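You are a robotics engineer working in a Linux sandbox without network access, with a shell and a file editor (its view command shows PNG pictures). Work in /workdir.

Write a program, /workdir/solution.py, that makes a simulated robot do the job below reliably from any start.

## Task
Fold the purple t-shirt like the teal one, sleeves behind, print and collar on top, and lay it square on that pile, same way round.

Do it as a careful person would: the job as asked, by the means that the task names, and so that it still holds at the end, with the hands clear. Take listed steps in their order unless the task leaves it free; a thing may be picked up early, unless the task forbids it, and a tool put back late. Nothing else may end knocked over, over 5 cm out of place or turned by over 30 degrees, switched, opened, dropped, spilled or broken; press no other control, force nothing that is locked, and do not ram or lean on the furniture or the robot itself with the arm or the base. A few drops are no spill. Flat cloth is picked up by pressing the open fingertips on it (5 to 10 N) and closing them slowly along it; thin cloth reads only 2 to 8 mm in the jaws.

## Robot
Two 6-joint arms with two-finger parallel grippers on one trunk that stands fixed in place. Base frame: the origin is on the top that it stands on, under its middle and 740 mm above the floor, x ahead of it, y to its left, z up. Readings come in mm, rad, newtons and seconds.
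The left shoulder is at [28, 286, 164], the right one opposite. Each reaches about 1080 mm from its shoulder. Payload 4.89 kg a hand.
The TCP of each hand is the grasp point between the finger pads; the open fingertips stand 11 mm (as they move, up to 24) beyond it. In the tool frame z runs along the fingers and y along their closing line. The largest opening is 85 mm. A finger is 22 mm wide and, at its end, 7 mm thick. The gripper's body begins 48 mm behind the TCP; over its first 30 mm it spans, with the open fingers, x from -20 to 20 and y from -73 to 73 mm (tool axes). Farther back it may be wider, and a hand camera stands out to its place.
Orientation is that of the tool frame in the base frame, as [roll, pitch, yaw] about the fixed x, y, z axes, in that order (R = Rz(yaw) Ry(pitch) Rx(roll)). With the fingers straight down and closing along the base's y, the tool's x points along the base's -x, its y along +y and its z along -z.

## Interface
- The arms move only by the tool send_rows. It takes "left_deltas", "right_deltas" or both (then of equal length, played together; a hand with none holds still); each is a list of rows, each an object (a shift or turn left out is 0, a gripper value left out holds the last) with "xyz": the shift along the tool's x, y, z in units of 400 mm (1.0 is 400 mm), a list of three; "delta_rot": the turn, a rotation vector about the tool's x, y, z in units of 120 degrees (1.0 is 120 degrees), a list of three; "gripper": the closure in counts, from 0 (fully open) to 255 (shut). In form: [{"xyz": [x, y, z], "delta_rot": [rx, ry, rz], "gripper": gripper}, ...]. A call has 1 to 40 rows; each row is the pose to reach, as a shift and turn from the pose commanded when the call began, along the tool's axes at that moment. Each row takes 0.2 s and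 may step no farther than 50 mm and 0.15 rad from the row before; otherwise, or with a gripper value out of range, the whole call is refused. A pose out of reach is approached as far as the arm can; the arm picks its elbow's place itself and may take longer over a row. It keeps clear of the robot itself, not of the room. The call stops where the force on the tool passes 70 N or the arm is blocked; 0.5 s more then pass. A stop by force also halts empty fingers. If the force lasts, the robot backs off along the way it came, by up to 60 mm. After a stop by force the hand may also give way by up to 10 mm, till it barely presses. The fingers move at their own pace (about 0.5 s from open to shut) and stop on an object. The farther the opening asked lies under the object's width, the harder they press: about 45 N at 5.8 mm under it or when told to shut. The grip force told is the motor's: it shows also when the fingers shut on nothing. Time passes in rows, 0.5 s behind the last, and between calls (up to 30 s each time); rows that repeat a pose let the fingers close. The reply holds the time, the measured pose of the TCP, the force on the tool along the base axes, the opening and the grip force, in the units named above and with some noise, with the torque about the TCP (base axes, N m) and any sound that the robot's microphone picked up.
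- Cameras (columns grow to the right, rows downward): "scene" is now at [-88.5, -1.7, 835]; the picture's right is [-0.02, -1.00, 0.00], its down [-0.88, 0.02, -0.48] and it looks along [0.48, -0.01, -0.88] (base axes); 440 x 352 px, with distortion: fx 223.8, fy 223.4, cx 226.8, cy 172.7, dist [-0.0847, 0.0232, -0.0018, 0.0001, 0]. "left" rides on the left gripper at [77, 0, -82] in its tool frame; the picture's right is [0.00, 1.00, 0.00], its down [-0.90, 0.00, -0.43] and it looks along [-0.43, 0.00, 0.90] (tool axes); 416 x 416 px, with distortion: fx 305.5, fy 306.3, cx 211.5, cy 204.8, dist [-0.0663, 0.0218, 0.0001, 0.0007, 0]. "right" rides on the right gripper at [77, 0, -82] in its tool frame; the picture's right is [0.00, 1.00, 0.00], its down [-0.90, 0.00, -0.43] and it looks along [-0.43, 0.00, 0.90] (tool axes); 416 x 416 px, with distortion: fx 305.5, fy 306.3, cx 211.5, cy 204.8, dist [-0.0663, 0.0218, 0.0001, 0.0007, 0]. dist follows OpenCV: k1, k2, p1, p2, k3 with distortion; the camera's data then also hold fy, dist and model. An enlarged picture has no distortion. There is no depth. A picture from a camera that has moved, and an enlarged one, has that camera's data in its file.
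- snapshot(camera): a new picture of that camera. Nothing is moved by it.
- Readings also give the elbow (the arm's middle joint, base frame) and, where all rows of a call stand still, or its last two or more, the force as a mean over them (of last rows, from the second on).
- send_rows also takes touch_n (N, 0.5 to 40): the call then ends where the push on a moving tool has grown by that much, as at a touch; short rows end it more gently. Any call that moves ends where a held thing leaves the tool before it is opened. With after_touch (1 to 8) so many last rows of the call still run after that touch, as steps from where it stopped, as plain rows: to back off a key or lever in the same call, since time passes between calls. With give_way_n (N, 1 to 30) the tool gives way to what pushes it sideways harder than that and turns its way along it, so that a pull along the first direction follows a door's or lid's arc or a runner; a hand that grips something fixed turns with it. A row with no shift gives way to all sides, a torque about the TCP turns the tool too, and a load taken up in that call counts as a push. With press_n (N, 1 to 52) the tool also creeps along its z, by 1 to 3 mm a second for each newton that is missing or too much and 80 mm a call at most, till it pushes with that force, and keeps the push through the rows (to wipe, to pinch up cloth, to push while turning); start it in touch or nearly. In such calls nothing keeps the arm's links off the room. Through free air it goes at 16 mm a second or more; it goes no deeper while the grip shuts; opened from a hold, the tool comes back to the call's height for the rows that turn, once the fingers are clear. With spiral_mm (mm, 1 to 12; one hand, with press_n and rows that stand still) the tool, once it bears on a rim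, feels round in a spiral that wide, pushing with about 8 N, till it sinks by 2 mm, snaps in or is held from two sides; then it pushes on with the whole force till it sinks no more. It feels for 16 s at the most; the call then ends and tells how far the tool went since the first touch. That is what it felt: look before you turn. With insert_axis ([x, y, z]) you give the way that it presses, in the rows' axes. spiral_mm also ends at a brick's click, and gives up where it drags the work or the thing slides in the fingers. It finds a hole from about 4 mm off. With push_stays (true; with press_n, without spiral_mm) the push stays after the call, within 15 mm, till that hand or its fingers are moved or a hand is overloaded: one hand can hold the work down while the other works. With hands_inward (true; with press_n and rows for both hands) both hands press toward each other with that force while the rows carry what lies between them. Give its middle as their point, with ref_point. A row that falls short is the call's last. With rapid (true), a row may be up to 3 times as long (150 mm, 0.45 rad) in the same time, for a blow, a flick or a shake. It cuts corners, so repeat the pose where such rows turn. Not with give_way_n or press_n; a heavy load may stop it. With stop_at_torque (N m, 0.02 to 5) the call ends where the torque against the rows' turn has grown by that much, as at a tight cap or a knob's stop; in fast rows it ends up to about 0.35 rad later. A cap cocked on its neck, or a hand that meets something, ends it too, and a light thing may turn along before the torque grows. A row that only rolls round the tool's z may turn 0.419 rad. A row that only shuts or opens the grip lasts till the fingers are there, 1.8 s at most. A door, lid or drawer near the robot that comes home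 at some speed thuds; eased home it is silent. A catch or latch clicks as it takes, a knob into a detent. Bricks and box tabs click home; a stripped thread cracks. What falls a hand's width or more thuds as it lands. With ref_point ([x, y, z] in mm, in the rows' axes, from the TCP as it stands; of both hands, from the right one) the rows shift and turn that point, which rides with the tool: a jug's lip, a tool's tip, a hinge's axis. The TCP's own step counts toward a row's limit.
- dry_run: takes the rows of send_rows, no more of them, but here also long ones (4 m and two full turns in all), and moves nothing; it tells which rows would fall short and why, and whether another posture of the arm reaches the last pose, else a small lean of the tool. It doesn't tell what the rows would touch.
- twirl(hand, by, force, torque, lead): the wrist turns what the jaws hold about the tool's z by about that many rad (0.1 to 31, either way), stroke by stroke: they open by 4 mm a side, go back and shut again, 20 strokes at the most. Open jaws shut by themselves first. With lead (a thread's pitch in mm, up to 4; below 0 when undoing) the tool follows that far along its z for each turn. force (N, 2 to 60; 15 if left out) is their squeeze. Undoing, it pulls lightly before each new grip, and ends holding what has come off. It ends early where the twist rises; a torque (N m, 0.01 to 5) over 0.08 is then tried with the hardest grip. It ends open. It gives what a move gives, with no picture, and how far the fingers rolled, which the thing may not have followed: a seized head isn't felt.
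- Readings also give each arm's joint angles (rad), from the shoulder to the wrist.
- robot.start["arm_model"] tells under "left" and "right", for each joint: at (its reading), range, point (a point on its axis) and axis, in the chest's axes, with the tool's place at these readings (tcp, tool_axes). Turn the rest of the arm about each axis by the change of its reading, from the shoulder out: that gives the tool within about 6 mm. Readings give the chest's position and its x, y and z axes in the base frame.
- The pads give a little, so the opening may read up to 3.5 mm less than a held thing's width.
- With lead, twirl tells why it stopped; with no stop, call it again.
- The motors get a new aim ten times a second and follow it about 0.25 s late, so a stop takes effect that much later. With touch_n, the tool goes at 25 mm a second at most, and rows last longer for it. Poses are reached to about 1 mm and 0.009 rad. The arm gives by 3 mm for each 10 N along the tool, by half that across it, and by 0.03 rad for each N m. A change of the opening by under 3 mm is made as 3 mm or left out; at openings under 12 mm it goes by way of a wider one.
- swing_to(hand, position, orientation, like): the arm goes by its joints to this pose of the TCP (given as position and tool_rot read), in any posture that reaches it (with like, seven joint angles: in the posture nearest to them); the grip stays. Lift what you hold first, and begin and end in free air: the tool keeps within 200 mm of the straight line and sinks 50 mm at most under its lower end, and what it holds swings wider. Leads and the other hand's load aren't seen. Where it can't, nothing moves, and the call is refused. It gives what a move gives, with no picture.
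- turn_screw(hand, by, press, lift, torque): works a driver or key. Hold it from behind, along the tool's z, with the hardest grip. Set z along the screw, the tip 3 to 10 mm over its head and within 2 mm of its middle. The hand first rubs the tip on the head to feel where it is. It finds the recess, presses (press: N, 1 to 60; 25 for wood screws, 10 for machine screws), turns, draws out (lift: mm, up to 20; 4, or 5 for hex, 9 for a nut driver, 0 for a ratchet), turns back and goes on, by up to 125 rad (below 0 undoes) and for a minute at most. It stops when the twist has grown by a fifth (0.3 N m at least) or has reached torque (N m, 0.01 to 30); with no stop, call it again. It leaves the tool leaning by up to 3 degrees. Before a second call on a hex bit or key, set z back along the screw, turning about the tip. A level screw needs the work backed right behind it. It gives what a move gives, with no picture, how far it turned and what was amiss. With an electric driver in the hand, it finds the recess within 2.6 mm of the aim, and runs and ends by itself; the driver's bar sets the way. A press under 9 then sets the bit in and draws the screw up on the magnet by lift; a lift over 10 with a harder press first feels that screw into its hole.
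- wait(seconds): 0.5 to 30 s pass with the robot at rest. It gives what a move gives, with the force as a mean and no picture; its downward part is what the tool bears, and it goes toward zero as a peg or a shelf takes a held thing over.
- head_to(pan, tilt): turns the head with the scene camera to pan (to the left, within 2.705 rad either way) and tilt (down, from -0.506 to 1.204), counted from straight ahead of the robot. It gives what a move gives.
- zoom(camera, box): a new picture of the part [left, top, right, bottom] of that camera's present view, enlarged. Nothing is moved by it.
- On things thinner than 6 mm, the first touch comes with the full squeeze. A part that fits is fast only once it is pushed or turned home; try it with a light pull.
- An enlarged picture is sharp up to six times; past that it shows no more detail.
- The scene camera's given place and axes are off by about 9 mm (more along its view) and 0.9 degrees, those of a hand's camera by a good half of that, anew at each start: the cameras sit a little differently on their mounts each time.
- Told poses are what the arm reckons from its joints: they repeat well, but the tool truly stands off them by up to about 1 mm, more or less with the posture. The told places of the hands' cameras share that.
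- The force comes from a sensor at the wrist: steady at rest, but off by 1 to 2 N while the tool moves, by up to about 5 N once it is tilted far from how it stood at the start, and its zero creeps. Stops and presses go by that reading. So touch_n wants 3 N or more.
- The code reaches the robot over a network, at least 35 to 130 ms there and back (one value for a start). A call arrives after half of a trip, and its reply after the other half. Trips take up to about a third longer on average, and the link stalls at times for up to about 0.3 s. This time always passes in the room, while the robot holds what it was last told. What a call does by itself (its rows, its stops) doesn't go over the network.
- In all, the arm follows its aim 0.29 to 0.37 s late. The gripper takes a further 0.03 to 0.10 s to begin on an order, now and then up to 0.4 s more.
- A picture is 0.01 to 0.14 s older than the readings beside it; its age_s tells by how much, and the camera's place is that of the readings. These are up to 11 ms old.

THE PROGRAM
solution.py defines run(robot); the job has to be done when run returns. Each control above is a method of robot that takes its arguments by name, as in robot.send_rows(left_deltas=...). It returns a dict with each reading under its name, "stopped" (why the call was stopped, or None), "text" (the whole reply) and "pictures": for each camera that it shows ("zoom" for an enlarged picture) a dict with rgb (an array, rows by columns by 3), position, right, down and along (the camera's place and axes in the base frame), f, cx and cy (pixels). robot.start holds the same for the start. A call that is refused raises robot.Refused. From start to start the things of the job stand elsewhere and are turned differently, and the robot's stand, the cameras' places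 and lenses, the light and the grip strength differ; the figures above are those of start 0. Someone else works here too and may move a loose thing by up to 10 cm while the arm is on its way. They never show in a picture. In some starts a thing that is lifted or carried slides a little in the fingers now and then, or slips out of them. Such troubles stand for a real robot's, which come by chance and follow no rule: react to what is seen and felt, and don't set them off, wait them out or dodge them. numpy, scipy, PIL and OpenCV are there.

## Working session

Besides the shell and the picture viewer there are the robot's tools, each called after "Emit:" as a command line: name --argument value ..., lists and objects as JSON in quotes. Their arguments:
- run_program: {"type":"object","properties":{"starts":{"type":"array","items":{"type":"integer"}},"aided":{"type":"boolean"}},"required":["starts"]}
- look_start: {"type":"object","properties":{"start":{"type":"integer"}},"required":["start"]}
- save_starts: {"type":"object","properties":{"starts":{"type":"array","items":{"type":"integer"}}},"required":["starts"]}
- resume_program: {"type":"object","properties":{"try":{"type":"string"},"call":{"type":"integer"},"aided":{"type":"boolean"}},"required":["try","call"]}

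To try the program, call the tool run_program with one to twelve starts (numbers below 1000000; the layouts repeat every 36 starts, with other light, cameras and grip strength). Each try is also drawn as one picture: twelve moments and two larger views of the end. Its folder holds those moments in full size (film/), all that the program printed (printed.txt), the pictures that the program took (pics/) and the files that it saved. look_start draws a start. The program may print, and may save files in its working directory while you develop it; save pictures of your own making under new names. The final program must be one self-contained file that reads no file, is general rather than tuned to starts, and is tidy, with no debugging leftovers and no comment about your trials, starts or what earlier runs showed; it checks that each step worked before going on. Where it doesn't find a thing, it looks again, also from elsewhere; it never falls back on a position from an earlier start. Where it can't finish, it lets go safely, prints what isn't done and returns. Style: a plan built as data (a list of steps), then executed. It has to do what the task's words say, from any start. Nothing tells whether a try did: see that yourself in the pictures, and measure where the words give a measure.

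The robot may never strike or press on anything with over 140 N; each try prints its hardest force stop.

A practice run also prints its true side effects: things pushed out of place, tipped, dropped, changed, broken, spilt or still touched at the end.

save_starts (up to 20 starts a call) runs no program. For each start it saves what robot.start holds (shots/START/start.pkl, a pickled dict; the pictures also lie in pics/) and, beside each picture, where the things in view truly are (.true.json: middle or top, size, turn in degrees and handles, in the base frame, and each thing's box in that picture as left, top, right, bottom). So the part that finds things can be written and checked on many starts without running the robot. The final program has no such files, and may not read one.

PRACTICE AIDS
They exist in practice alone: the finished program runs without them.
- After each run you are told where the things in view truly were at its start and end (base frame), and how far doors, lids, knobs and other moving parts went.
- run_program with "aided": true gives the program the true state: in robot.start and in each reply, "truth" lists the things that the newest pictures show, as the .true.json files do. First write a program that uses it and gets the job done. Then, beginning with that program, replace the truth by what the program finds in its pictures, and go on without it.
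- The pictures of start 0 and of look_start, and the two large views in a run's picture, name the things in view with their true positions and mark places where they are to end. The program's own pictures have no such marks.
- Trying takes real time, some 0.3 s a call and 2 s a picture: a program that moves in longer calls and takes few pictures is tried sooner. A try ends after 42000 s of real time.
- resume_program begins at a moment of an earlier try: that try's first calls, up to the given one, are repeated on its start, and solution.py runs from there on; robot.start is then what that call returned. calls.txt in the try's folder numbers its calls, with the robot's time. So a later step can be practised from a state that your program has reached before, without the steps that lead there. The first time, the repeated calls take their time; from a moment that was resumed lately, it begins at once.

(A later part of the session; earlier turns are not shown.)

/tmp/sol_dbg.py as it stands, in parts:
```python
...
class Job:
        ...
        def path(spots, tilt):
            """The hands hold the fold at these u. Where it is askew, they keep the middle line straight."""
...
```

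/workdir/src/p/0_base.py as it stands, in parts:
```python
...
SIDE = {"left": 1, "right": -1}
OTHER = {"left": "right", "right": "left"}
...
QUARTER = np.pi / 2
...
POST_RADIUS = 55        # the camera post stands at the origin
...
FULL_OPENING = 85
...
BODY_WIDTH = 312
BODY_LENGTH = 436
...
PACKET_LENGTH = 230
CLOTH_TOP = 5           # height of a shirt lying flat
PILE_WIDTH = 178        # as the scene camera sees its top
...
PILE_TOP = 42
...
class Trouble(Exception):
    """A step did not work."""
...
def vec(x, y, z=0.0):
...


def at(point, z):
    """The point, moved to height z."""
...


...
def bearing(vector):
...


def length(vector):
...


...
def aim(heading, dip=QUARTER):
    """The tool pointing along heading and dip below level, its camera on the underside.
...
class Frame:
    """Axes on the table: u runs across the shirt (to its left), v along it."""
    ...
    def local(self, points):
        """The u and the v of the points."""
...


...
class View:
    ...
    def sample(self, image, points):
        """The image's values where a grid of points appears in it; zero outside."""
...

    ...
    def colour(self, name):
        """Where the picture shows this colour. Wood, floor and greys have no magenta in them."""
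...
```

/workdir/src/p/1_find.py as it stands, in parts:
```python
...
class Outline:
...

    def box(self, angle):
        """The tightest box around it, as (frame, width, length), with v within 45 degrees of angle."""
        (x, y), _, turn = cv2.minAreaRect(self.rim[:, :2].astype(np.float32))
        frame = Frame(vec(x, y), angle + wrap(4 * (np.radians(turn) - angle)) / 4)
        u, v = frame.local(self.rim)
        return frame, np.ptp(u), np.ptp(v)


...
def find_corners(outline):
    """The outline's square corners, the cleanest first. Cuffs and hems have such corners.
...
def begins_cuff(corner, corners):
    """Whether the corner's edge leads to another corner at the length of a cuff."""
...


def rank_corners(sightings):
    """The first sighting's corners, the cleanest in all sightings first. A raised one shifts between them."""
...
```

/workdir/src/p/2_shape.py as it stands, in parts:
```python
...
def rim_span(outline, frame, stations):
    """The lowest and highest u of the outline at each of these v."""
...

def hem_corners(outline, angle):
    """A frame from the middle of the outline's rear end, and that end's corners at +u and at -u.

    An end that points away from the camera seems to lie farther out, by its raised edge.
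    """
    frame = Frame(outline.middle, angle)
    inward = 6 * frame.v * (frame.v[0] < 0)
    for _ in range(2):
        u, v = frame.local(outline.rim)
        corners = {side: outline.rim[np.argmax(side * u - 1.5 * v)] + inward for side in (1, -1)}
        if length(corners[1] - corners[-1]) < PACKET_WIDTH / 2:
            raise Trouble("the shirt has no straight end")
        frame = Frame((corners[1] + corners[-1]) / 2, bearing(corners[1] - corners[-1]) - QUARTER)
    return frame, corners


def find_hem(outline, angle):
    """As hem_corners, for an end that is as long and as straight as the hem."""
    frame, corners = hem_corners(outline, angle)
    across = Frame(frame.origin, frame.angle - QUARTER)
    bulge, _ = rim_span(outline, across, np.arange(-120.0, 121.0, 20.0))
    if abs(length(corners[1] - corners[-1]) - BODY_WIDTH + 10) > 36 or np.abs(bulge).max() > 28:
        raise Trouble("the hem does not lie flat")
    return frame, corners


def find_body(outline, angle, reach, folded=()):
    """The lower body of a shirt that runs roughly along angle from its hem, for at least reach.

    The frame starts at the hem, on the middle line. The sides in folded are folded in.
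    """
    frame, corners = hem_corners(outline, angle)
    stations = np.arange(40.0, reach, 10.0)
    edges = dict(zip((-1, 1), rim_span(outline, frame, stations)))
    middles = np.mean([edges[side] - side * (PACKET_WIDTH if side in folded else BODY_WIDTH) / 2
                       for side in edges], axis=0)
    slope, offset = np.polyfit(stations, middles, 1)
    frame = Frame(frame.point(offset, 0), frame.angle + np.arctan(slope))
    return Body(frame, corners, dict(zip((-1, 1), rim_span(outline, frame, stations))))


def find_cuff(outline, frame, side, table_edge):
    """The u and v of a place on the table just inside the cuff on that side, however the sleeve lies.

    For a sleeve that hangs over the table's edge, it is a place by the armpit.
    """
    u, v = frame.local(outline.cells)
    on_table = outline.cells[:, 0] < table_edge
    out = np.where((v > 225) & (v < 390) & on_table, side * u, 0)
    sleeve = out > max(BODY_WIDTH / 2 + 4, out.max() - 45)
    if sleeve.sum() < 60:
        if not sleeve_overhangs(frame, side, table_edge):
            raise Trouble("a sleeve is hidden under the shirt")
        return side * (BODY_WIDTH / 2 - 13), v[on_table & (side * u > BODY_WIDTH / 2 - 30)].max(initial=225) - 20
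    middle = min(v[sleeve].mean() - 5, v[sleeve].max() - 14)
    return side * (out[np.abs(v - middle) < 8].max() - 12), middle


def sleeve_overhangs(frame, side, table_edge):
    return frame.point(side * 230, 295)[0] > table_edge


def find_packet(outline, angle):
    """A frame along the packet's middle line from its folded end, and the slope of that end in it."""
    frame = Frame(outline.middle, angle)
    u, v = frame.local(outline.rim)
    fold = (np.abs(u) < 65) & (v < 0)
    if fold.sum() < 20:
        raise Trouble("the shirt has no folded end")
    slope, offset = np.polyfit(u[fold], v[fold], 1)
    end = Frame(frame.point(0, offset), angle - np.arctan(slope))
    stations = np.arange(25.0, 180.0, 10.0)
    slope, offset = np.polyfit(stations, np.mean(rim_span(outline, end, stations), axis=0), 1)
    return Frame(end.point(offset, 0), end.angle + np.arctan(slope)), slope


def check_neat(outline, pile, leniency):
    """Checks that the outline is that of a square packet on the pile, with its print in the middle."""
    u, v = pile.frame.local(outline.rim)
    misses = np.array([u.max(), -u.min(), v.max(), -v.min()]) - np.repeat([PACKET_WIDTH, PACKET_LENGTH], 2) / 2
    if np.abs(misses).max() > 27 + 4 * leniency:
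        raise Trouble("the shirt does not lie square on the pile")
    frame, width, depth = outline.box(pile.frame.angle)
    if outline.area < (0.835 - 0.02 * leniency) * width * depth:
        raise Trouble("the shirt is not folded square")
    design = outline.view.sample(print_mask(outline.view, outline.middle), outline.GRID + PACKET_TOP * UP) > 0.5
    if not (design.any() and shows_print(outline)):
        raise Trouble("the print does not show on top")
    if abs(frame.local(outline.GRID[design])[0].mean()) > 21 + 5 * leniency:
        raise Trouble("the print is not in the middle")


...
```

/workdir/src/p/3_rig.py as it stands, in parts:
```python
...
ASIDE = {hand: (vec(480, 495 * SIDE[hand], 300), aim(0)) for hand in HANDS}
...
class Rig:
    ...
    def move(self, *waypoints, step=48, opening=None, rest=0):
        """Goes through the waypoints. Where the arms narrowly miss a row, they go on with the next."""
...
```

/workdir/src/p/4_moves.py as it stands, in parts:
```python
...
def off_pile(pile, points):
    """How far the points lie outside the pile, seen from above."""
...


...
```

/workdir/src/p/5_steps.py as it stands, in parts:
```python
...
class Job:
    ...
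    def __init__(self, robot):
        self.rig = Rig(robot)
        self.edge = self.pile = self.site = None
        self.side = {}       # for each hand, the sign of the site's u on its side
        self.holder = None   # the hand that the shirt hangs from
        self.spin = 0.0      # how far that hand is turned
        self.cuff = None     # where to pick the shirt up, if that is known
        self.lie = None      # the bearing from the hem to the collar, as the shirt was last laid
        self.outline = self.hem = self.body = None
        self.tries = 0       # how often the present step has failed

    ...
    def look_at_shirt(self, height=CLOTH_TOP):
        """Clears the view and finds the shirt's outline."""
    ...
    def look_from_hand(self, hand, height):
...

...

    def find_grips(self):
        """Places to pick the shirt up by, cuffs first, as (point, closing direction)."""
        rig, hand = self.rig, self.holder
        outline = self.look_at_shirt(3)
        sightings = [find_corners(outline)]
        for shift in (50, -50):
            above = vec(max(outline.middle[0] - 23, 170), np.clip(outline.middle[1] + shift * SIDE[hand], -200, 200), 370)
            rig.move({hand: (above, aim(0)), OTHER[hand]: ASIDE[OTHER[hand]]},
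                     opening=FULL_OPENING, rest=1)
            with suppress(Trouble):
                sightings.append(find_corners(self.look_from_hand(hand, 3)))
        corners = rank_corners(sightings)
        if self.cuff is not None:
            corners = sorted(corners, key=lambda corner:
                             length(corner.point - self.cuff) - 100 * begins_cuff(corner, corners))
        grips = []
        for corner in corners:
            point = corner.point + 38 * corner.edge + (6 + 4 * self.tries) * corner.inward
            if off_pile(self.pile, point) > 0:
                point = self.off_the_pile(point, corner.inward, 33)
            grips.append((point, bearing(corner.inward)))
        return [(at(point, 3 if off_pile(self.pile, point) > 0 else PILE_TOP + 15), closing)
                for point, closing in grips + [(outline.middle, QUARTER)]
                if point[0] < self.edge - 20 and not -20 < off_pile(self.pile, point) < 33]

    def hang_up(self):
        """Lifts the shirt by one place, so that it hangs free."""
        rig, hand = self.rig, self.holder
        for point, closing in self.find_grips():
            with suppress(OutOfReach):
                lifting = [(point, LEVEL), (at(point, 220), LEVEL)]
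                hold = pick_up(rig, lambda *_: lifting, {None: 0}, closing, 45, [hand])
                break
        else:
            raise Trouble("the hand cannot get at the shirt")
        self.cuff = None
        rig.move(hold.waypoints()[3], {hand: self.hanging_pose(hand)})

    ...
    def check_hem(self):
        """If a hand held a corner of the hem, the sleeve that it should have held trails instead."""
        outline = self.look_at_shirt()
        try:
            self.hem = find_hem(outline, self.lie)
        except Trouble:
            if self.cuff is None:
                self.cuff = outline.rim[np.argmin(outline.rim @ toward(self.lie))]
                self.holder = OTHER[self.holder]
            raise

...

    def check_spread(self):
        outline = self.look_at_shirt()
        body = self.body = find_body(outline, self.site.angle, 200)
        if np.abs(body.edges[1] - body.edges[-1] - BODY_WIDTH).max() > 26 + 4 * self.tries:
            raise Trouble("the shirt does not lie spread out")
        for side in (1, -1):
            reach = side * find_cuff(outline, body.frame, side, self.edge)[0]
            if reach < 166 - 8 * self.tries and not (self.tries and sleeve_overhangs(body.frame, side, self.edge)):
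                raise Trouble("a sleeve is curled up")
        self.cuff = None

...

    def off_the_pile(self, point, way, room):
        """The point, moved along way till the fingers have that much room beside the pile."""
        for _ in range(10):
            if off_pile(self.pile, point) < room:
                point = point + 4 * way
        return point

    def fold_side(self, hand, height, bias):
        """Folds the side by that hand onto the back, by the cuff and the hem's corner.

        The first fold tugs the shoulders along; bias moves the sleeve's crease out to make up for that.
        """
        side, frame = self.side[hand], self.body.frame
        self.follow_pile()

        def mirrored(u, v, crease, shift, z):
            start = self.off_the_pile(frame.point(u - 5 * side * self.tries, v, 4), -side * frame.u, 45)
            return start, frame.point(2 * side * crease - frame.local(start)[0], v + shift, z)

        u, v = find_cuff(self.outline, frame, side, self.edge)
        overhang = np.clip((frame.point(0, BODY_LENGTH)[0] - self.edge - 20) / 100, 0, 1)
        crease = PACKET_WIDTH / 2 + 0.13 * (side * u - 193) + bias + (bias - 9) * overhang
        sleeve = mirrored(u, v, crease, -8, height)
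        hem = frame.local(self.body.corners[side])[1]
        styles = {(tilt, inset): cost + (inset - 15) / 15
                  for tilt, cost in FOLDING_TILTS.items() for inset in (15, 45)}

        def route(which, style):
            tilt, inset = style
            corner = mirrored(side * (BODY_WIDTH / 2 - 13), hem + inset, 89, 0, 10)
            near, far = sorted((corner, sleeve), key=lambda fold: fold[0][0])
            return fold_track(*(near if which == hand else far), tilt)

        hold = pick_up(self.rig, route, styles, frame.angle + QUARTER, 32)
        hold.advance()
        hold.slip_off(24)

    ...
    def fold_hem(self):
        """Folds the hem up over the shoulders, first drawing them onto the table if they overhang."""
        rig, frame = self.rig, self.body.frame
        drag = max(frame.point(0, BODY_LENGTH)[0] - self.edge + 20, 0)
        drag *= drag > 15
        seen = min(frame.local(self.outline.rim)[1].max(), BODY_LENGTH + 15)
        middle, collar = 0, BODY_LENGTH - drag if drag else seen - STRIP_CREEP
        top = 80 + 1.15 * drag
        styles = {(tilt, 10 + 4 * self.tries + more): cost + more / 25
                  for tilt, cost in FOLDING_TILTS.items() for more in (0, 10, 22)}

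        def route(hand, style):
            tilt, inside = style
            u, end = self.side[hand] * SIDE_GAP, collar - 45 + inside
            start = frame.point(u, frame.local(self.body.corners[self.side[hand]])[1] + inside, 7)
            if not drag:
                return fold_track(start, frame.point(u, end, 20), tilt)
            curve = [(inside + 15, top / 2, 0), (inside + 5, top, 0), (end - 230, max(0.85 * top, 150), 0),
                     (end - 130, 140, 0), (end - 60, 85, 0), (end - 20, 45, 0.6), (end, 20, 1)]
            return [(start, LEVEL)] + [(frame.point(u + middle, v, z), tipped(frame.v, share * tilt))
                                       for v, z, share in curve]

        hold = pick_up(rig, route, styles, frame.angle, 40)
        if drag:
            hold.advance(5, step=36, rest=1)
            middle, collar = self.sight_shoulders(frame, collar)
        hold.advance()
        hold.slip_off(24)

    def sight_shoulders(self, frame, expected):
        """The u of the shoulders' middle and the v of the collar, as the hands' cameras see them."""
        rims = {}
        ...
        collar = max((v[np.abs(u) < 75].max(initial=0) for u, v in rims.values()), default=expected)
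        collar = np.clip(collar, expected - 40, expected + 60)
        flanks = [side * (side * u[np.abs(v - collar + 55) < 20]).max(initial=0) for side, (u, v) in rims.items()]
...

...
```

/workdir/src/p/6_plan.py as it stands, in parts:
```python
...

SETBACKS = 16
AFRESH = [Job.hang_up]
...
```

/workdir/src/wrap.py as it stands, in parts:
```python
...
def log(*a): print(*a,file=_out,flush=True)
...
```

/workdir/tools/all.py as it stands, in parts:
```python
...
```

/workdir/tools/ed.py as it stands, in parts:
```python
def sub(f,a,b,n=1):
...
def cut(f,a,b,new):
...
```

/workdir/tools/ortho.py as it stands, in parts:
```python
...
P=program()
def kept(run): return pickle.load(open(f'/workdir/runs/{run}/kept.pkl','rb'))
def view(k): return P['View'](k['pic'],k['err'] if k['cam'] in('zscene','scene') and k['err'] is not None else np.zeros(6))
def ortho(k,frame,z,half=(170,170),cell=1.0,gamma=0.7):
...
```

View /workdir/view/b.png

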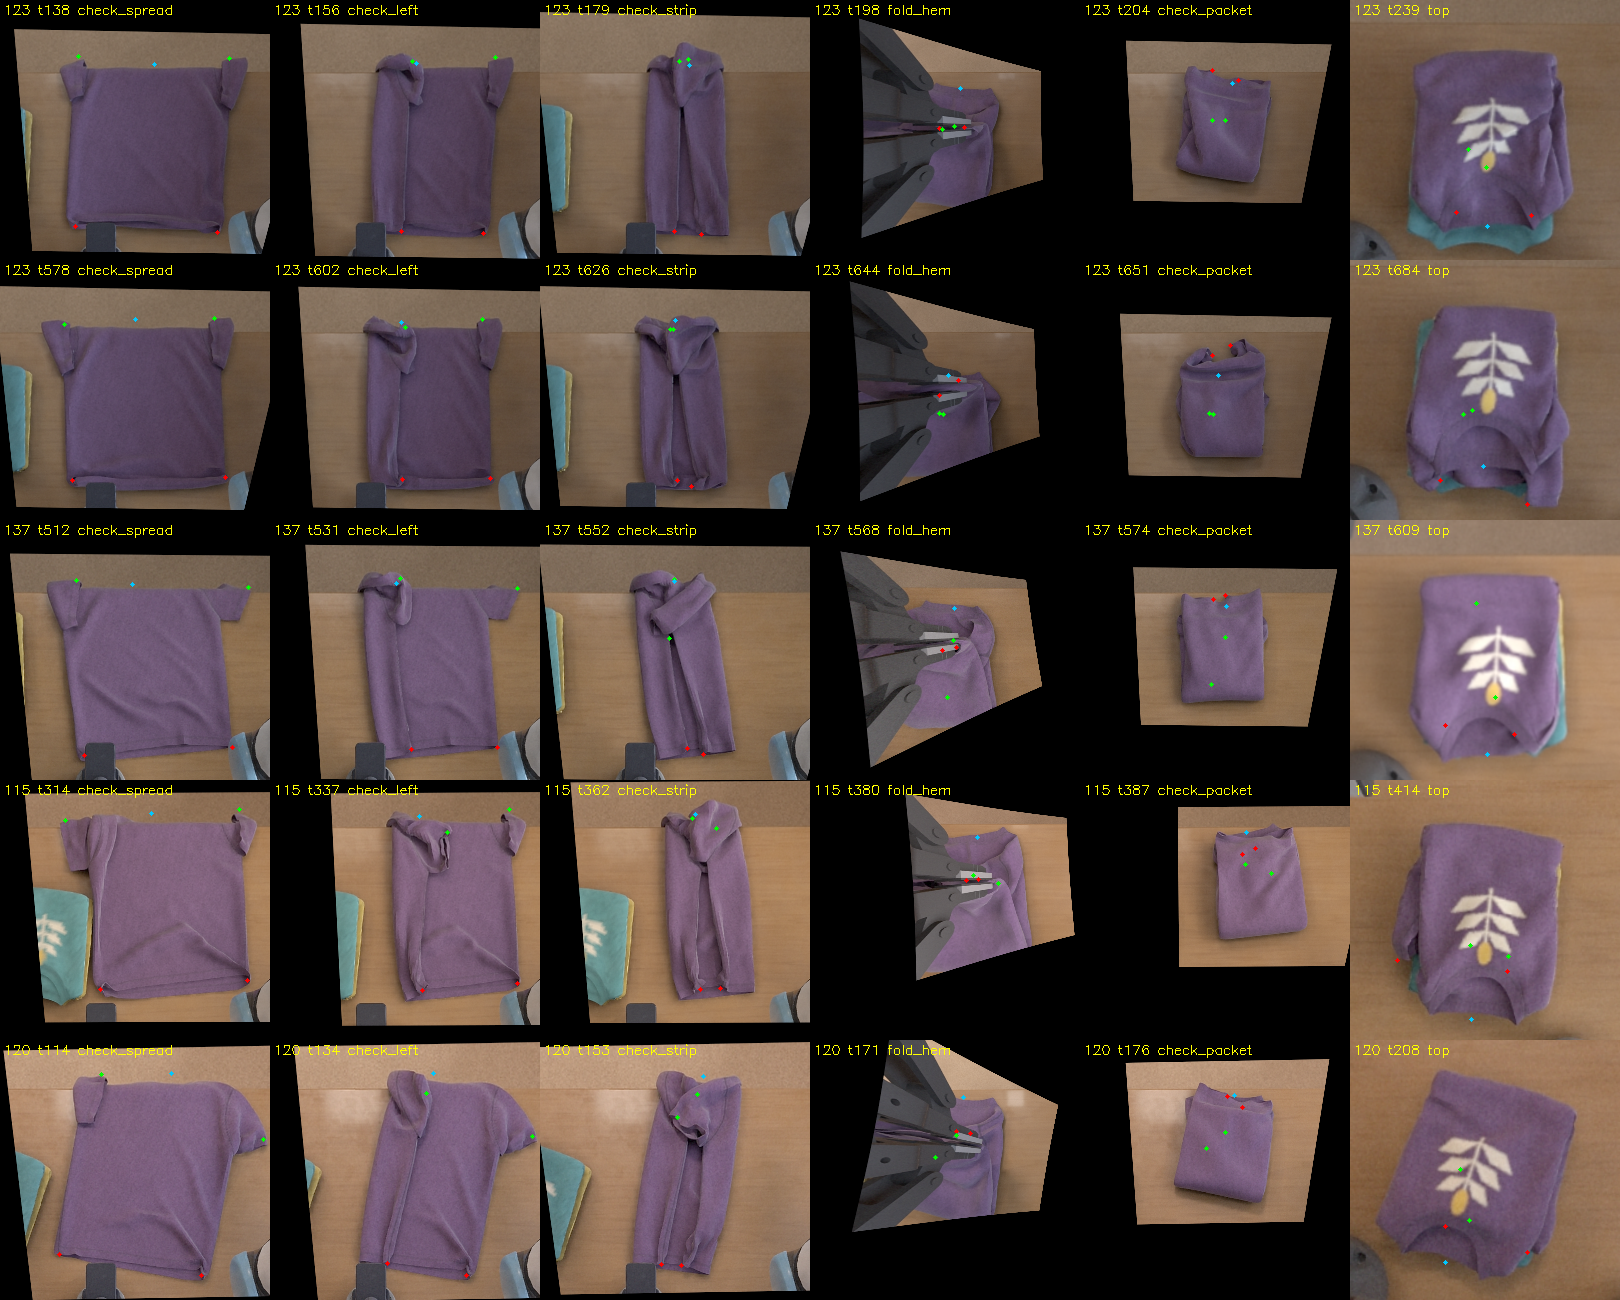

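```bash
cd /workdir; python3 tools/fin.py 025,026,027,028,029 > /tmp/fin.txt; while read -r line; do n=${line%% *}; w=$(grep WAYS runs/$n/log.txt | grep -E "\((66|42|0), " | tail -1 | sed -E 's/np.float64//g; s/, \[-?[0-9.]+, -?[0-9.]+\], \[/ [/g; s/WAYS //'); echo "$(echo "$line" | cut -c1-75) $w"; done < /tmp/fin.txt | sort -k9 | awk '{print}' | cut -c1-175
```

```text
028_start79   neck   27 |  209x 242 turn   7 fill 0.81 miss  20 out  19  10 [('l', (66, 0, 0.6, 0.6) [0.0, 0.0], (-0.8)), ('r', (66, 0, 0.6, 0.6) [0.0, 0.0], (-0.4))]
028_start74   neck    1 |  195x 246 turn  -1 fill 0.82 miss  12 out   8   7 [('l', (66, 0.9, 0.6, 0.6) [0.01, 0.13], (1.2)), ('r', (66, 0.45, 1.2, 0.6) [0.01, 0.13], (0.9))]
029_start123  neck    6 |  196x 235 turn  -4 fill 0.82 miss  12 out   8  10 [('l', (66, 0.9, 0.6, 0.6) [0.0, 0.0], (1.2)), ('r', (66, 0.45, 0.9, 0.6) [0.0, 0.0], (0.0))]
028_start87   neck   -9 |  211x 237 turn   1 fill 0.83 miss  23 out   6   6 [('l', (66, 0.9, 0.9, 0.6) [0.0, 0.0], (0.8)), ('r', (66, 0.45, 1.2, 0.6) [0.0, 0.0], (0.3))]
026_start18   neck   16 |  230x 223 turn  -6 fill 0.83 miss  33 out  12  11 [('l', (66, 0, 0.6, 0.6) [-0.01, -0.13], (0.1)), ('r', (66, 0, 0.3, 0.3) [-0.02, -0.26], (1.1))]
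029_start110  neck   -5 |  176x 241 turn   0 fill 0.84 miss  10 out   6   4 [('l', (66, 0.9, 0.6, 0.6) [0.0, 0.0], (1.3)), ('r', (66, 0.45, 1.2, 0.6) [0.0, 0.0], (0.5))]
028_start84   neck  -28 |  209x 242 turn   0 fill 0.85 miss  13 out   9  11 [('l', (66, 0.45, 0.9, 0.6) [0.0, 0.0], (0.3)), ('r', (66, 0.45, 0.6, 0.6) [0.0, 0.0], (-0.1))]
029_start115  neck   -0 |  199x 232 turn   0 fill 0.85 miss  14 out  13   8 [('l', (66, 0, 0.6, 0.6) [0.0, 0.0], (-0.8)), ('r', (66, 0, 0.6, 0.6) [0.0, 0.0], (-0.5))]
026_start29   neck   -2 |  207x 233 turn  -0 fill 0.85 miss  15 out   5  15 [('l', (66, 0.9, 0.6, 0.6) [0.0, 0.0], (0.6)), ('r', (66, 0.45, 0.9, 0.6) [0.0, 0.0], (0.0))]
025_start35   neck  -22 |  205x 249 turn  -4 fill 0.85 miss  15 out   9   9 [('l', (66, 0, 0.9, 0.6) [0.05, 0.12], (0.5)), ('r', (66, 0, 0.6, 0.6) [0.0, 0.0], (-0.8))]
027_start63   neck   -4 |  204x 228 turn   1 fill 0.85 miss  15 out   9  13 [('l', (66, 0.45, 0.9, 0.6) [0.0, 0.0], (0.1)), ('r', (66, 0, 0.0, 0.0) [0.0, 0.0], (0.4))]
025_start2    neck  -10 |  190x 228 turn   4 fill 0.86 miss  10 out   6  11 [('l', (66, 0.9, 0.6, 0.6) [0.0, 0.0], (1.4)), ('r', (66, 0.9, 0.9, 0.6) [0.0, 0.0], (0.7))]
029_start120  neck  -12 |  206x 234 turn   0 fill 0.86 miss  13 out   5   8 [('l', (66, 0.45, 0.9, 0.6) [0.0, 0.0], (0.3)), ('r', (66, 0.45, 0.6, 0.6) [0.0, 0.0], (-0.1))]
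027_start60   neck  -10 |  197x 235 turn   3 fill 0.86 miss  13 out   8  10 [('l', (66, 0.45, 0.6, 0.6) [0.0, 0.0], (0.0)), ('r', (66, 0, 0.6, 0.6) [-0.01, 0.13], (-0.1))]
026_start17   neck  -18 |  210x 243 turn   2 fill 0.86 miss  14 out   6   4 [('l', (66, 0.45, 0.9, 0.6) [0.0, 0.0], (0.1)), ('r', (66, 0, 0.0, 0.0) [0.0, 0.0], (0.3))]
025_start12   neck  -14 |  210x 237 turn  -1 fill 0.86 miss  20 out   3  12 [('l', (66, 0.45, 0.9, 0.6) [0.0, 0.0], (0.3)), ('r', (66, 0, 0.6, 0.6) [0.02, 0.13], (-0.2))]
025_start7    neck   -8 |  210x 233 turn  -2 fill 0.87 miss  11 out   5   8 [('l', (66, 0, 0.6, 0.6) [0.0, 0.0], (-0.8)), ('r', (66, 0, 0.6, 0.6) [0.0, 0.0], (-0.5))]
025_start21   neck  -32 |  211x 230 turn  -4 fill 0.87 miss  12 out   5   5 [('l', (66, 0, 0.3, 0.3) [0.0, 0.0], (0.2)), ('r', (66, 0, 0.0, 0.0) [-0.03, -0.12], (1.8))]
027_start18   neck   -3 |  212x 220 turn   0 fill 0.87 miss  13 out   2   9 [('l', (66, 0, 0.6, 0.6) [-0.01, -0.13], (0.1)), ('r', (66, 0, 0.3, 0.3) [-0.03, -0.26], (1.1))]
025_start6    neck  -17 |  211x 235 turn  -3 fill 0.87 miss  17 out   2   7 [('l', (66, 0, 0.9, 0.6) [0.03, 0.13], (0.0)), ('r', (66, 0, 0.6, 0.6) [0.0, 0.0], (-0.7))]
029_start114  neck   -2 |  208x 251 turn   4 fill 0.87 miss  18 out   5   7 [('l', (66, 0, 0.9, 0.6) [0.04, 0.12], (0.2)), ('r', (66, 0, 0.6, 0.6) [0.0, 0.0], (-0.7))]
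026_start8    neck    6 |  215x 230 turn   2 fill 0.87 miss  19 out   5  10 [('l', (66, 0, 0.6, 0.6) [0.0, 0.0], (-0.7)), ('r', (66, 0, 0.6, 0.6) [0.0, 0.0], (-0.5))]
025_start13   neck   -3 |  206x 248 turn  -0 fill 0.87 miss  19 out  10  12 [('l', (66, 0.9, 0.6, 0.6) [0.0, 0.0], (1.0)), ('r', (66, 0.45, 0.9, 0.6) [0.0, 0.0], (0.1))]
029_start121  neck  -10 |  200x 236 turn  -2 fill 0.88 miss   8 out   4   6 [('l', (66, 0.9, 0.6, 0.6) [0.0, 0.0], (1.2)), ('r', (66, 0.45, 0.9, 0.6) [0.0, 0.0], (0.0))]
025_start16   neck   -7 |  203x 236 turn   2 fill 0.88 miss   9 out   3   3 [('l', (66, 0.45, 1.2, 0.6) [0.0, 0.0], (0.9)), ('r', (66, 0, 0.0, 0.0) [0.0, 0.0], (0.4))]
028_start93   neck  -14 |  207x 235 turn  -2 fill 0.88 miss  10 out   2   3 [('l', (66, 0, 0.6, 0.6) [-0.06, -0.25], (0.7)), ('r', (66, 0, 0.3, 0.3) [-0.06, -0.25], (0.9))]
027_start37   neck    6 |  194x 241 turn   2 fill 0.88 miss  10 out   3   5 [('l', (66, 0, 0.6, 0.6) [0.0, 0.13], (-0.1)), ('r', (66, 0, 0.6, 0.6) [0.0, 0.0], (-0.6))]
029_start137  neck   -6 |  180x 225 turn  -2 fill 0.88 miss  11 out   3  10 [('l', (66, 0.9, 0.6, 0.6) [0.0, 0.0], (0.6)), ('r', (66, 0.45, 0.9, 0.6) [0.0, 0.0], (0.1))]
026_start11   neck  -12 |  206x 225 turn   2 fill 0.88 miss  14 out   2   5 [('l', (66, 0, 0.9, 0.6) [0.0, 0.0], (-0.6)), ('r', (66, 0, 0.9, 0.6) [0.0, 0.0], (-0.5))]
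027_start36   neck   -8 |  208x 248 turn   1 fill 0.88 miss  15 out   4   6 [('l', (66, 0, 1.2, 0.6) [0.0, 0.0], (-0.0)), ('r', (66, 0, 0.6, 0.6) [0.0, 0.0], (-0.6))]
025_start15   neck   -5 |  195x 243 turn   1 fill 0.88 miss  16 out   3   8 [('l', (66, 0.9, 0.6, 0.6) [0.0, 0.0], (1.2)), ('r', (66, 0.45, 0.9, 0.6) [0.0, 0.0], (0.0))]
026_start4    neck   16 |  204x 235 turn   5 fill 0.88 miss  16 out   4   4 [('l', (66, 0, 0.9, 0.6) [0.0, 0.0], (-0.6)), ('r', (66, 0, 0.9, 0.6) [0.0, 0.0], (-0.4))]
027_start61   neck    7 |  210x 245 turn   5 fill 0.88 miss  22 out   9  11 [('l', (66, 0, 0.6, 0.6) [0.0, 0.0], (-0.6)), ('r', (66, 0, 0.6, 0.6) [0.0, 0.0], (-0.5))]
029_start112  neck    7 |  188x 238 turn  -0 fill 0.89 miss   8 out   3   3 [('l', (66, 0, 0.9, 0.6) [0.0, 0.0], (-0.6)), ('r', (66, 0, 0.9, 0.6) [0.0, 0.0], (-0.4))]
026_start10   neck   -2 |  202x 238 turn   1 fill 0.89 miss   8 out   3   6 [('l', (66, 0, 0.3, 0.3) [-0.0, 0.26], (1.2)), ('r', (66, 0, 0.6, 0.6) [-0.0, 0.13], (-0.0))]
027_start70   neck   -8 |  195x 231 turn   3 fill 0.89 miss   9 out   4   5 [('l', (66, 0, 0.6, 0.6) [0.0, 0.0], (-0.7)), ('r', (66, 0, 0.6, 0.6) [0.0, 0.0], (-0.6))]
029_start117  neck   -8 |  200x 237 turn  -3 fill 0.89 miss   9 out   4   6 [('l', (66, 0.45, 0.9, 0.6) [0.0, 0.0], (0.2)), ('r', (66, 0, 0.6, 0.6) [0.02, 0.13], (-0.2))]
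027_start19   neck   17 |  191x 241 turn   2 fill 0.89 miss  10 out   2   3 [('l', (66, 0, 0.6, 0.6) [0.0, 0.0], (-0.7)), ('r', (66, 0, 0.6, 0.6) [0.0, 0.0], (-0.7))]
027_start41   neck  -19 |  194x 243 turn   0 fill 0.89 miss  10 out   3   3 [('l', (66, 0.45, 0.6, 0.6) [0.0, 0.0], (0.2)), ('r', (66, 0, 1.2, 0.6) [0.0, 0.0], (-0.3))]
028_start66   neck    0 |  206x 224 turn   5 fill 0.89 miss  13 out   3   5 [('l', (66, 0, 1.2, 0.6) [0.0, 0.0], (-0.2)), ('r', (66, 0, 0.6, 0.6) [0.0, 0.0], (-0.7))]
026_start21   neck    0 |  199x 215 turn   3 fill 0.89 miss  13 out   5   4 [('l', (66, 0, 0.3, 0.3) [0.0, 0.0], (0.2)), ('r', (66, 0, 0.0, 0.0) [-0.02, -0.13], (1.8))]
028_start56   neck    8 |  194x 249 turn   1 fill 0.89 miss  13 out   5   5 [('l', (66, 0, 0.6, 0.6) [0.0, 0.0], (-0.6)), ('r', (66, 0, 0.3, 0.3) [0.0, 0.0], (-0.1))]
025_start33   neck  -13 |  202x 241 turn  -0 fill 0.89 miss  15 out   2   8 [('l', (66, 0, 0.6, 0.6) [0.0, 0.0], (-0.7)), ('r', (66, 0, 0.3, 0.3) [-0.0, 0.13], (0.4))]
028_start50   neck   19 |  202x 246 turn   4 fill 0.89 miss  16 out   2   3 [('l', (66, 0, 0.6, 0.6) [0.0, 0.0], (-0.7)), ('r', (66, 0, 0.6, 0.6) [0.0, 0.0], (-0.5))]
029_start108  neck   22 |  205x 250 turn   2 fill 0.89 miss  17 out   2   5 [('l', (66, 0, 0.9, 0.6) [-0.0, 0.13], (-0.0)), ('r', (66, 0, 0.6, 0.6) [0.0, 0.0], (-0.6))]
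029_start129  neck  -14 |  202x 237 turn  -2 fill 0.89 miss  17 out   4   4 [('l', (66, 0, 0.6, 0.6) [-0.06, -0.25], (0.8)), ('r', (66, 0, 0.3, 0.3) [-0.06, -0.25], (0.8))]
028_start90   neck   21 |  217x 234 turn  -1 fill 0.89 miss  19 out   3   4 [('l', (66, 0, 0.6, 0.6) [-0.01, -0.13], (0.1)), ('r', (66, 0, 0.3, 0.3) [-0.01, -0.26], (1.0))]
028_start101  neck   -4 |  190x 230 turn  -3 fill 0.90 miss   6 out   3   8 [('l', (66, 0.9, 0.6, 0.6) [0.0, 0.0], (0.6)), ('r', (66, 0.45, 0.9, 0.6) [0.0, 0.0], (-0.0))]
026_start23   neck   -3 |  202x 226 turn   3 fill 0.90 miss   8 out   4   7 [('l', (66, 0.9, 0.6, 0.6) [0.0, 0.0], (0.7)), ('r', (66, 0.45, 0.9, 0.6) [0.0, 0.0], (0.2))]
026_start28   neck  -16 |  208x 244 turn  -1 fill 0.90 miss  11 out   2   4 [('l', (66, 0, 0.9, 0.6) [0.0, 0.0], (-0.6)), ('r', (66, 0, 0.6, 0.6) [0.0, 0.0], (-0.7))]
027_start67   neck   -8 |  198x 237 turn  -0 fill 0.90 miss  15 out   3   4 [('l', (66, 0.45, 0.9, 0.6) [0.0, 0.0], (0.5)), ('r', (66, 0, 0.6, 0.6) [0.0, 0.13], (-0.1))]
027_start45   neck   -6 |  192x 231 turn   2 fill 0.91 miss   8 out   2   4 [('l', (66, 0, 0.9, 0.6) [0.01, 0.13], (0.8)), ('r', (66, 0, 0.6, 0.6) [0.0, 0.0], (-0.6))]
027_start39   neck   -5 |  193x 244 turn  -1 fill 0.91 miss  13 out   2   4 [('l', (66, 0, 0.6, 0.6) [0.0, 0.0], (-0.6)), ('r', (66, 0, 0.3, 0.3) [0.0, 0.0], (-0.2))]
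026_start22   neck    4 |  194x 236 turn   2 fill 0.92 miss  11 out   3   3 [('l', (66, 0, 0.9, 0.6) [0.0, 0.0], (-0.5)), ('r', (66, 0, 0.6, 0.6) [0.0, 0.0], (-0.6))]
028_start62   neck   -7 |  196x 243 turn  -1 fill 0.92 miss  15 out   2   3 [('l', (66, 0, 0.6, 0.6) [0.0, 0.0], (-0.7)), ('r', (66, 0, 0.9, 0.6) [0.0, 0.0], (-0.6))]
```

```bash
cd /workdir; python3 - <<'E'
import sys; sys.path.insert(0,'/workdir/tools')
from ortho import *
import glob,os
R=[]
for d in sorted(glob.glob('/workdir/runs/02[5-9]_start*')):
    name=d.split('/')[-1]
    if not os.path.exists(d+'/kept.pkl'): continue
    K=kept(name); T_=[k for k in K if k['tag']=='top']
    if not T_: continue
    T=[t for kk in K for nm,t in kk['things'].items() if 'teal' in nm][-1]; F=P['Frame'](np.array(T['centre']),np.radians(T['yaw']+90)); r=[F.local(np.array(T_[-1]['truth']['neck']))[1]]
    for k,z in (([k for k in K if k['tag']=='check_pile' and k['cam']=='zscene'][-1],62),(T_[-1],57)):
        v=view(k); o=P['Outline'](v,v.colour('purple'),z,'s'); f,w,l=o.box(F.angle)
        pts=o.GRID[v.sample(P['print_mask'](v,o.middle),o.GRID+np.array([0,0,75.]))>0.5]; r+=[f.local(pts)[1].mean(),F.local(pts)[1].mean()]
    R.append((name,np.round(r)))
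for n,r in sorted(R,key=lambda x:x[1][0]): print(n,r,end='; ')
E
```

```text
029_start123 [ 68. -37. -46. -39. -48.]; 026_start18 [ 81. -26. -41. -23. -36.]; 026_start21 [ 87. -21. -39. -18. -26.]; 026_start11 [ 90.  -8. -18. -12. -17.]; 027_start18 [ 90. -16. -31. -17. -27.]; 028_start66 [ 95. -18. -27. -21. -35.]; 028_start93 [ 95.  -3. -20.  -6. -14.]; 027_start45 [ 98.  -8. -17. -10.  -8.]; 028_start87 [ 98.  -1. -13.  -1. -19.]; 025_start2 [101. -14. -19. -15. -17.]; 026_start4 [101. -13. -17. -13. -20.]; 028_start90 [101.  -5. -23.  -7. -22.]; 029_start129 [101.  -4. -17.  -4. -17.]; 029_start137 [102.  -5. -11.  -7.  -8.]; 026_start23 [103.  -7.  -6. -13. -16.]; 026_start29 [103.  -7. -11.  -4.  -2.]; 027_start70 [103.  -1.  -3.  -3.   2.]; 029_start120 [104.  -5.  -7.  -2. -10.]; 029_start115 [105.  -1.  -8.   1. -12.]; 025_start6 [106.  -5.  -7.  -2.  -5.]; 027_start63 [106.  -9.  -3.  -9.  -1.]; 026_start8 [107.  -8.  -7.  -9.  -8.]; 029_start112 [107.  -6.  -0.  -8. -11.]; 025_start7 [108.  -4.  -3.  -2. -10.]; 025_start16 [109.  -4.  -3.  -4. -10.]; 027_start60 [109.  -8.  -2.  -7.  -4.]; 025_start21 [110.  -9. -15.  -6.  -2.]; 025_start12 [111.  -8.  -6.  -8. -11.]; 026_start10 [112.  -4.   6.  -2.  -2.]; 027_start67 [113.  -4.   2.  -6.   5.]; 028_start50 [113.  -3.  -2.  -4. -12.]; 028_start84 [113.  -9.  -4.  -7.  -4.]; 027_start37 [114.  -5.   2.  -6.  -3.]; 027_start39 [114.  -4.  -1.  -2.   1.]; 026_start28 [115.  -2.   2.  -2.  -1.]; 027_start19 [115.  -1.   2.  -4.  -1.]; 028_start101 [115.  -6.   1.  -3.  -4.]; 028_start62 [115.   2.  -2.  -3. -10.]; 029_start121 [115.  -4.   1.  -4.  -2.]; 026_start22 [116.  -4.   2.  -5.  -6.]; 029_start117 [116.  -4.   3.  -1.  -4.]; 029_start110 [117.  -6.  -6.   0.  -2.]; 028_start74 [118.  -5.  -3.  -0.  -5.];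 029_start108 [118.  -4.   2. -10.  -5.]; 025_start35 [119.  -2.  -3.   3.  -1.]; 027_start36 [119.  -0.   5.   1.   6.]; 027_start41 [119.   1.   6.  -0.   2.]; 027_start61 [119.   2.  11.   5.   6.]; 028_start56 [119.  -4.  -2.  -7.  -6.]; 028_start79 [119.   7.  10.  11.  12.]; 026_start17 [120.  -1.  12.  -4.   2.]; 029_start114 [121.  -2.   4.   0.   4.]; 025_start13 [122.  -0.   6.  -1.   8.]; 025_start33 [122.  -0.   8.  -2.   6.]; 025_start15 [123.  -3.   3.  -2.   6.]; 
```

```bash
cd /workdir; python3 - <<'E'
import sys; sys.path.insert(0,'/workdir/tools')
from ortho import *
K=kept('029_start129'); I=[];J=[]
for i,k in enumerate(K):
    if k['t']<300: continue
    if k['tag']=='check_hem' and (i+1==len(K) or K[i+1]['tag']!='check_hem'):
        F=P['Frame'](np.array([480.,40,0]),0); im=ortho(k,F,5,half=(330,220),cell=2.0); t=k['truth']
        for q,c in zip(t['own_corners']+[t['neck']],[(255,0,0)]*2+[(0,255,0)]*2+[(0,200,255)]):
            u,v=F.local(np.array(q)); cv2.circle(im,(int((330-u)/2),int((220-v)/2)),3,c,-1)
        I.append(im)
        h=[x for x in K[:i] if x['tag']=='take_sleeves'][-2]; J.append(cv2.resize((255*(h['pic']['rgb'][::-1,::-1]/255.)**.7).astype(np.uint8),(330,330)))
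        print(round(k['t']),'hang',np.round(h['truth']['own_corners']).astype(int).tolist(),np.round(h['truth']['neck']))
cv2.imwrite('/workdir/view/b.png',np.vstack([np.hstack(J),np.hstack(I)])[...,::-1])
E
```

```text
344 hang [[355, -7, 248], [428, 79, 237], [351, 130, 366], [299, 90, 400]] [304.  49. 544.]
435 hang [[448, -76, 273], [386, -86, 273], [375, -59, 592], [400, -72, 603]] [ 356. -112.  439.]
528 hang [[422, -14, 229], [411, 31, 220], [382, 115, 378], [369, 68, 375]] [338.  73. 605.]
621 hang [[434, -85, 258], [410, -43, 246], [400, -69, 601], [412, -38, 617]] [ 387. -113.  425.]
```

View /workdir/view/b.png

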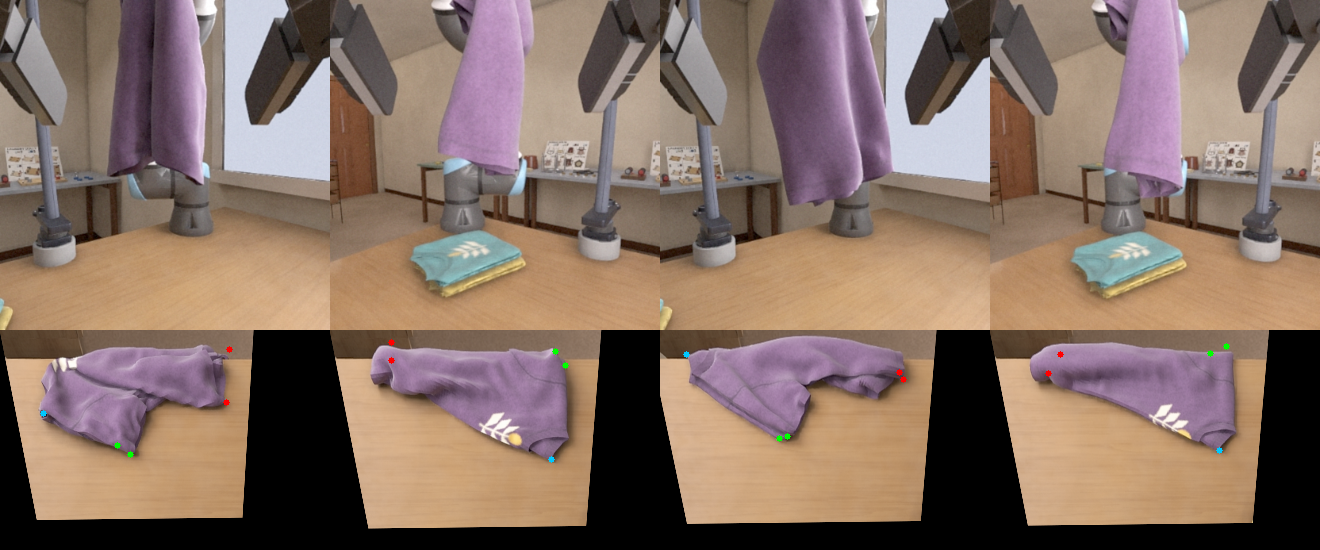

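```bash
cd /workdir; cp -r src/p src/p_old8; cat > /tmp/e.py <<'E'
import sys; sys.path.insert(0,'/workdir/tools')
from ed import *
sub('5_steps.py','np.clip(collar, expected - 40, expected + 60)','np.clip(collar, expected - 75, expected + 60)')
cut('5_steps.py','''        for side in (1, -1):
            reach =''','        self.cuff = None\n\n    # ---- folding','''        reaches = [side * find_cuff(outline, body.frame, side, self.edge)[0] for side in (1, -1)]
        if min(reaches) < 166 - 8 * self.tries and self.overhang() < 45:
            raise Trouble("a sleeve is curled up")
''')
sub('5_steps.py','''    def check_spread(self):
''','''    def check_spread(self):
        """Sleeves that were drawn over the table's edge lie turned back, and laying them again won't help."""
''')
sub('5_steps.py','''    def off_the_pile(self''','''    def overhang(self):
        """How far the collar hangs over the table's edge."""
        return self.body.frame.point(0, BODY_LENGTH)[0] - self.edge

    def off_the_pile(self''')
sub('5_steps.py','overhang = np.clip((frame.point(0, BODY_LENGTH)[0] - self.edge - 20) / 100, 0, 1)','overhang = np.clip((self.overhang() - 20) / 100, 0, 1)')
sub('5_steps.py','''        drag = max(frame.point(0, BODY_LENGTH)[0] - self.edge + 20, 0)
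        drag *= drag > 15
''','''        drag = self.overhang() + 20 if self.overhang() > -5 else 0
''')
sub('2_shape.py','''        if not sleeve_overhangs(frame, side, table_edge):
''','''        if frame.point(side * 230, 295)[0] < table_edge:
''')
cut('2_shape.py','def sleeve_overhangs','def find_packet','')
# hem
sub('2_shape.py','def hem_corners(outline, angle):','def hem_corners(outline, angle, rearward=1.5):')
sub('2_shape.py','''    An end that points away from the camera seems to lie farther out, by its raised edge.
''','''    A corner is far out and, rearward times as much, far back. An end that points away from the
    camera seems to lie farther out, by its raised edge.
''')
sub('2_shape.py','np.argmax(side * u - 1.5 * v)','np.argmax(side * u - rearward * v)')
cut('2_shape.py','def find_hem','def find_body','''def find_hem(outline, angle):
    """As hem_corners, for an end that is as long and as straight as the hem where the post does not hide it."""
    for rearward in (1.5, 4):
        frame, corners = hem_corners(outline, angle, rearward)
        across = Frame(frame.origin, frame.angle - QUARTER)
        stations = [v for v in np.arange(-120.0, 121.0, 20.0) if not behind_post(across.point(0, v))]
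        bulge, _ = rim_span(outline, across, stations)
        if abs(length(corners[1] - corners[-1]) - BODY_WIDTH + 10) <= 36 and np.abs(bulge).max() <= 28:
            return frame, corners
    raise Trouble("the hem does not lie flat")


def behind_post(point):
    return point[0] < 2 * POST_RADIUS and abs(point[1]) < 35


''')
# the doubled shirt
sub('5_steps.py','''        self.lie = None      # the bearing''','''        self.bad_lays = 0    # how often in a row the shirt was laid out with no flat hem
        self.lie = None      # the bearing''')
sub('5_steps.py','''            self.hem = find_hem(outline, self.lie)
        except Trouble:
''','''            self.hem, self.bad_lays = find_hem(outline, self.lie), 0
        except Trouble:
            self.bad_lays += 1
''')
cut('5_steps.py','    def find_grips','    def hang_up','''    def survey_corners(self):
        """The corners of the lying shirt, seen from the head and twice from the holder, the likeliest cuff first."""
        rig, hand = self.rig, self.holder
        outline = self.look_at_shirt(3)
        sightings = [find_corners(outline)]
        x, y, _ = outline.middle
        for shift in (50, -50):
            above = vec(max(x - 23, 170), np.clip(y + shift * SIDE[hand], -200, 200), 370)
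            rig.move({hand: (above, aim(0)), OTHER[hand]: ASIDE[OTHER[hand]]}, opening=FULL_OPENING, rest=1)
            with suppress(Trouble):
                sightings.append(find_corners(self.look_from_hand(hand, 3)))
        corners = rank_corners(sightings)
        if self.cuff is None:
            return corners
        return sorted(corners, key=lambda c: length(c.point - self.cuff) - 100 * begins_cuff(c, corners))

    def find_grips(self):
        """Places to pick the shirt up by, the best first, as (point, closing direction).

        A shirt that stays doubled up, because each corner holds both halves, is lifted by its middle.
        """
        grips = []
        for corner in self.survey_corners():
            point = corner.point + 38 * corner.edge + (6 + 4 * self.tries) * corner.inward
            if off_pile(self.pile, point) > 0:
                point = self.off_the_pile(point, corner.inward, 33)
            grips.append((point, bearing(corner.inward)))
        grips.insert(0 if self.bad_lays % 5 == 4 else len(grips), (self.outline.innermost(), QUARTER))
        return [(at(point, 3 if off_pile(self.pile, point) > 0 else PILE_TOP + 15), closing)
                for point, closing in grips
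                if point[0] < self.edge - 20 and not -20 < off_pile(self.pile, point) < 33]

''')
sub('1_find.py','''    def box(self, angle):''','''    def innermost(self):
        """The place that is farthest from the rim."""
        return self.cells[ndimage.distance_transform_edt(self.mask)[self.mask].argmax()]

    def box(self, angle):''')
sub('2_shape.py','''    if abs(frame.local(outline.GRID[design])[0].mean()) > 21 + 5 * leniency:
''','''    if np.abs(frame.local(outline.GRID[design].mean(0) + PRINT_LOW * frame.v)).max() > 21 + 5 * leniency:
''')
sub('0_base.py','CLOTH_TOP = 5 ','PRINT_LOW = 6           # from the middle of its print to its own middle\nCLOTH_TOP = 5 ')
sub('6_plan.py','SETBACKS = 16','SETBACKS = 20')
E
python3 /tmp/e.py; grep -n "def survey" src/p/5_steps.py; python3 -m pyflakes --version; cat src/p/*.py > /tmp/all.py; awk 'length>112{print FILENAME": "FNR": "length}' src/p/*.py; python3 - <<'E'
import sys; sys.path.insert(0,'/workdir/tools')
from ortho import *
import glob,os
for d in sorted(glob.glob('/workdir/runs/029_start*')):
    name=d.split('/')[-1]; K=kept(name); ang=float([l for l in open(d+'/log.txt') if l.startswith('site')][0].split()[-1]); s=''
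    prev=None
    for i,k in enumerate(K):
        if k['tag']=='check_hem' and (i+1==len(K) or K[i+1]['tag']!='check_hem' or K[i+1]['t']!=k['t']):
            v=view(k); o=P['Outline'](v,v.colour('purple'),5,'s'); lie=(np.pi if abs(ang)<1 else 0) if K[i-2]['tag']=='take_sleeves' else ang
            try: f,c=P['find_hem'](o,lie); C=np.array(k['truth']['own_corners'][:2]); s+=f" {k['t']:.0f}:ok({max(np.linalg.norm((C-q)[:,:2],axis=1).min() for q in c.values()):.0f})"
            except P['Trouble'] as e: s+=f" {k['t']:.0f}:no"
    print(name,s)
E
```

```text
84:    def survey(self):
111:    def survey_corners(self):
src/p/2_shape.py: 74: 113
src/p/5_steps.py: 7: 113
src/p/5_steps.py: 112: 117
src/p/5_steps.py: 218: 130
src/p/5_steps.py: 229: 118
src/p/5_steps.py: 273: 114
src/p/5_steps.py: 397: 114
src/p/5_steps.py: 404: 122
029_start108  58:ok(4) 278:no 347:no 404:ok(7) 540:ok(5)
029_start110  60:ok(5)
029_start112  60:ok(3) 290:no 340:ok(8) 427:ok(11)
029_start114  57:ok(4)
029_start115  100:ok(19) 128:no 222:no 285:ok(11)
029_start117  59:ok(4) 282:no 380:no 433:no 531:no 637:ok(8)
029_start120  56:ok(19) 84:ok(9)
029_start121  61:ok(4)
029_start123  57:ok(4) 81:ok(9) 111:ok(12) 336:no 431:no 550:ok(7)
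029_start129  77:ok(6) 344:no 435:no 528:no 621:no
029_start137  59:ok(7) 84:ok(14) 183:ok(311) 277:ok(324) 487:ok(9)
029_start140  60:ok(6) 117:ok(286) 228:no 287:no 378:no 501:ok(234) 600:no 699:ok(224)
python3.13: No module named pyflakes
```

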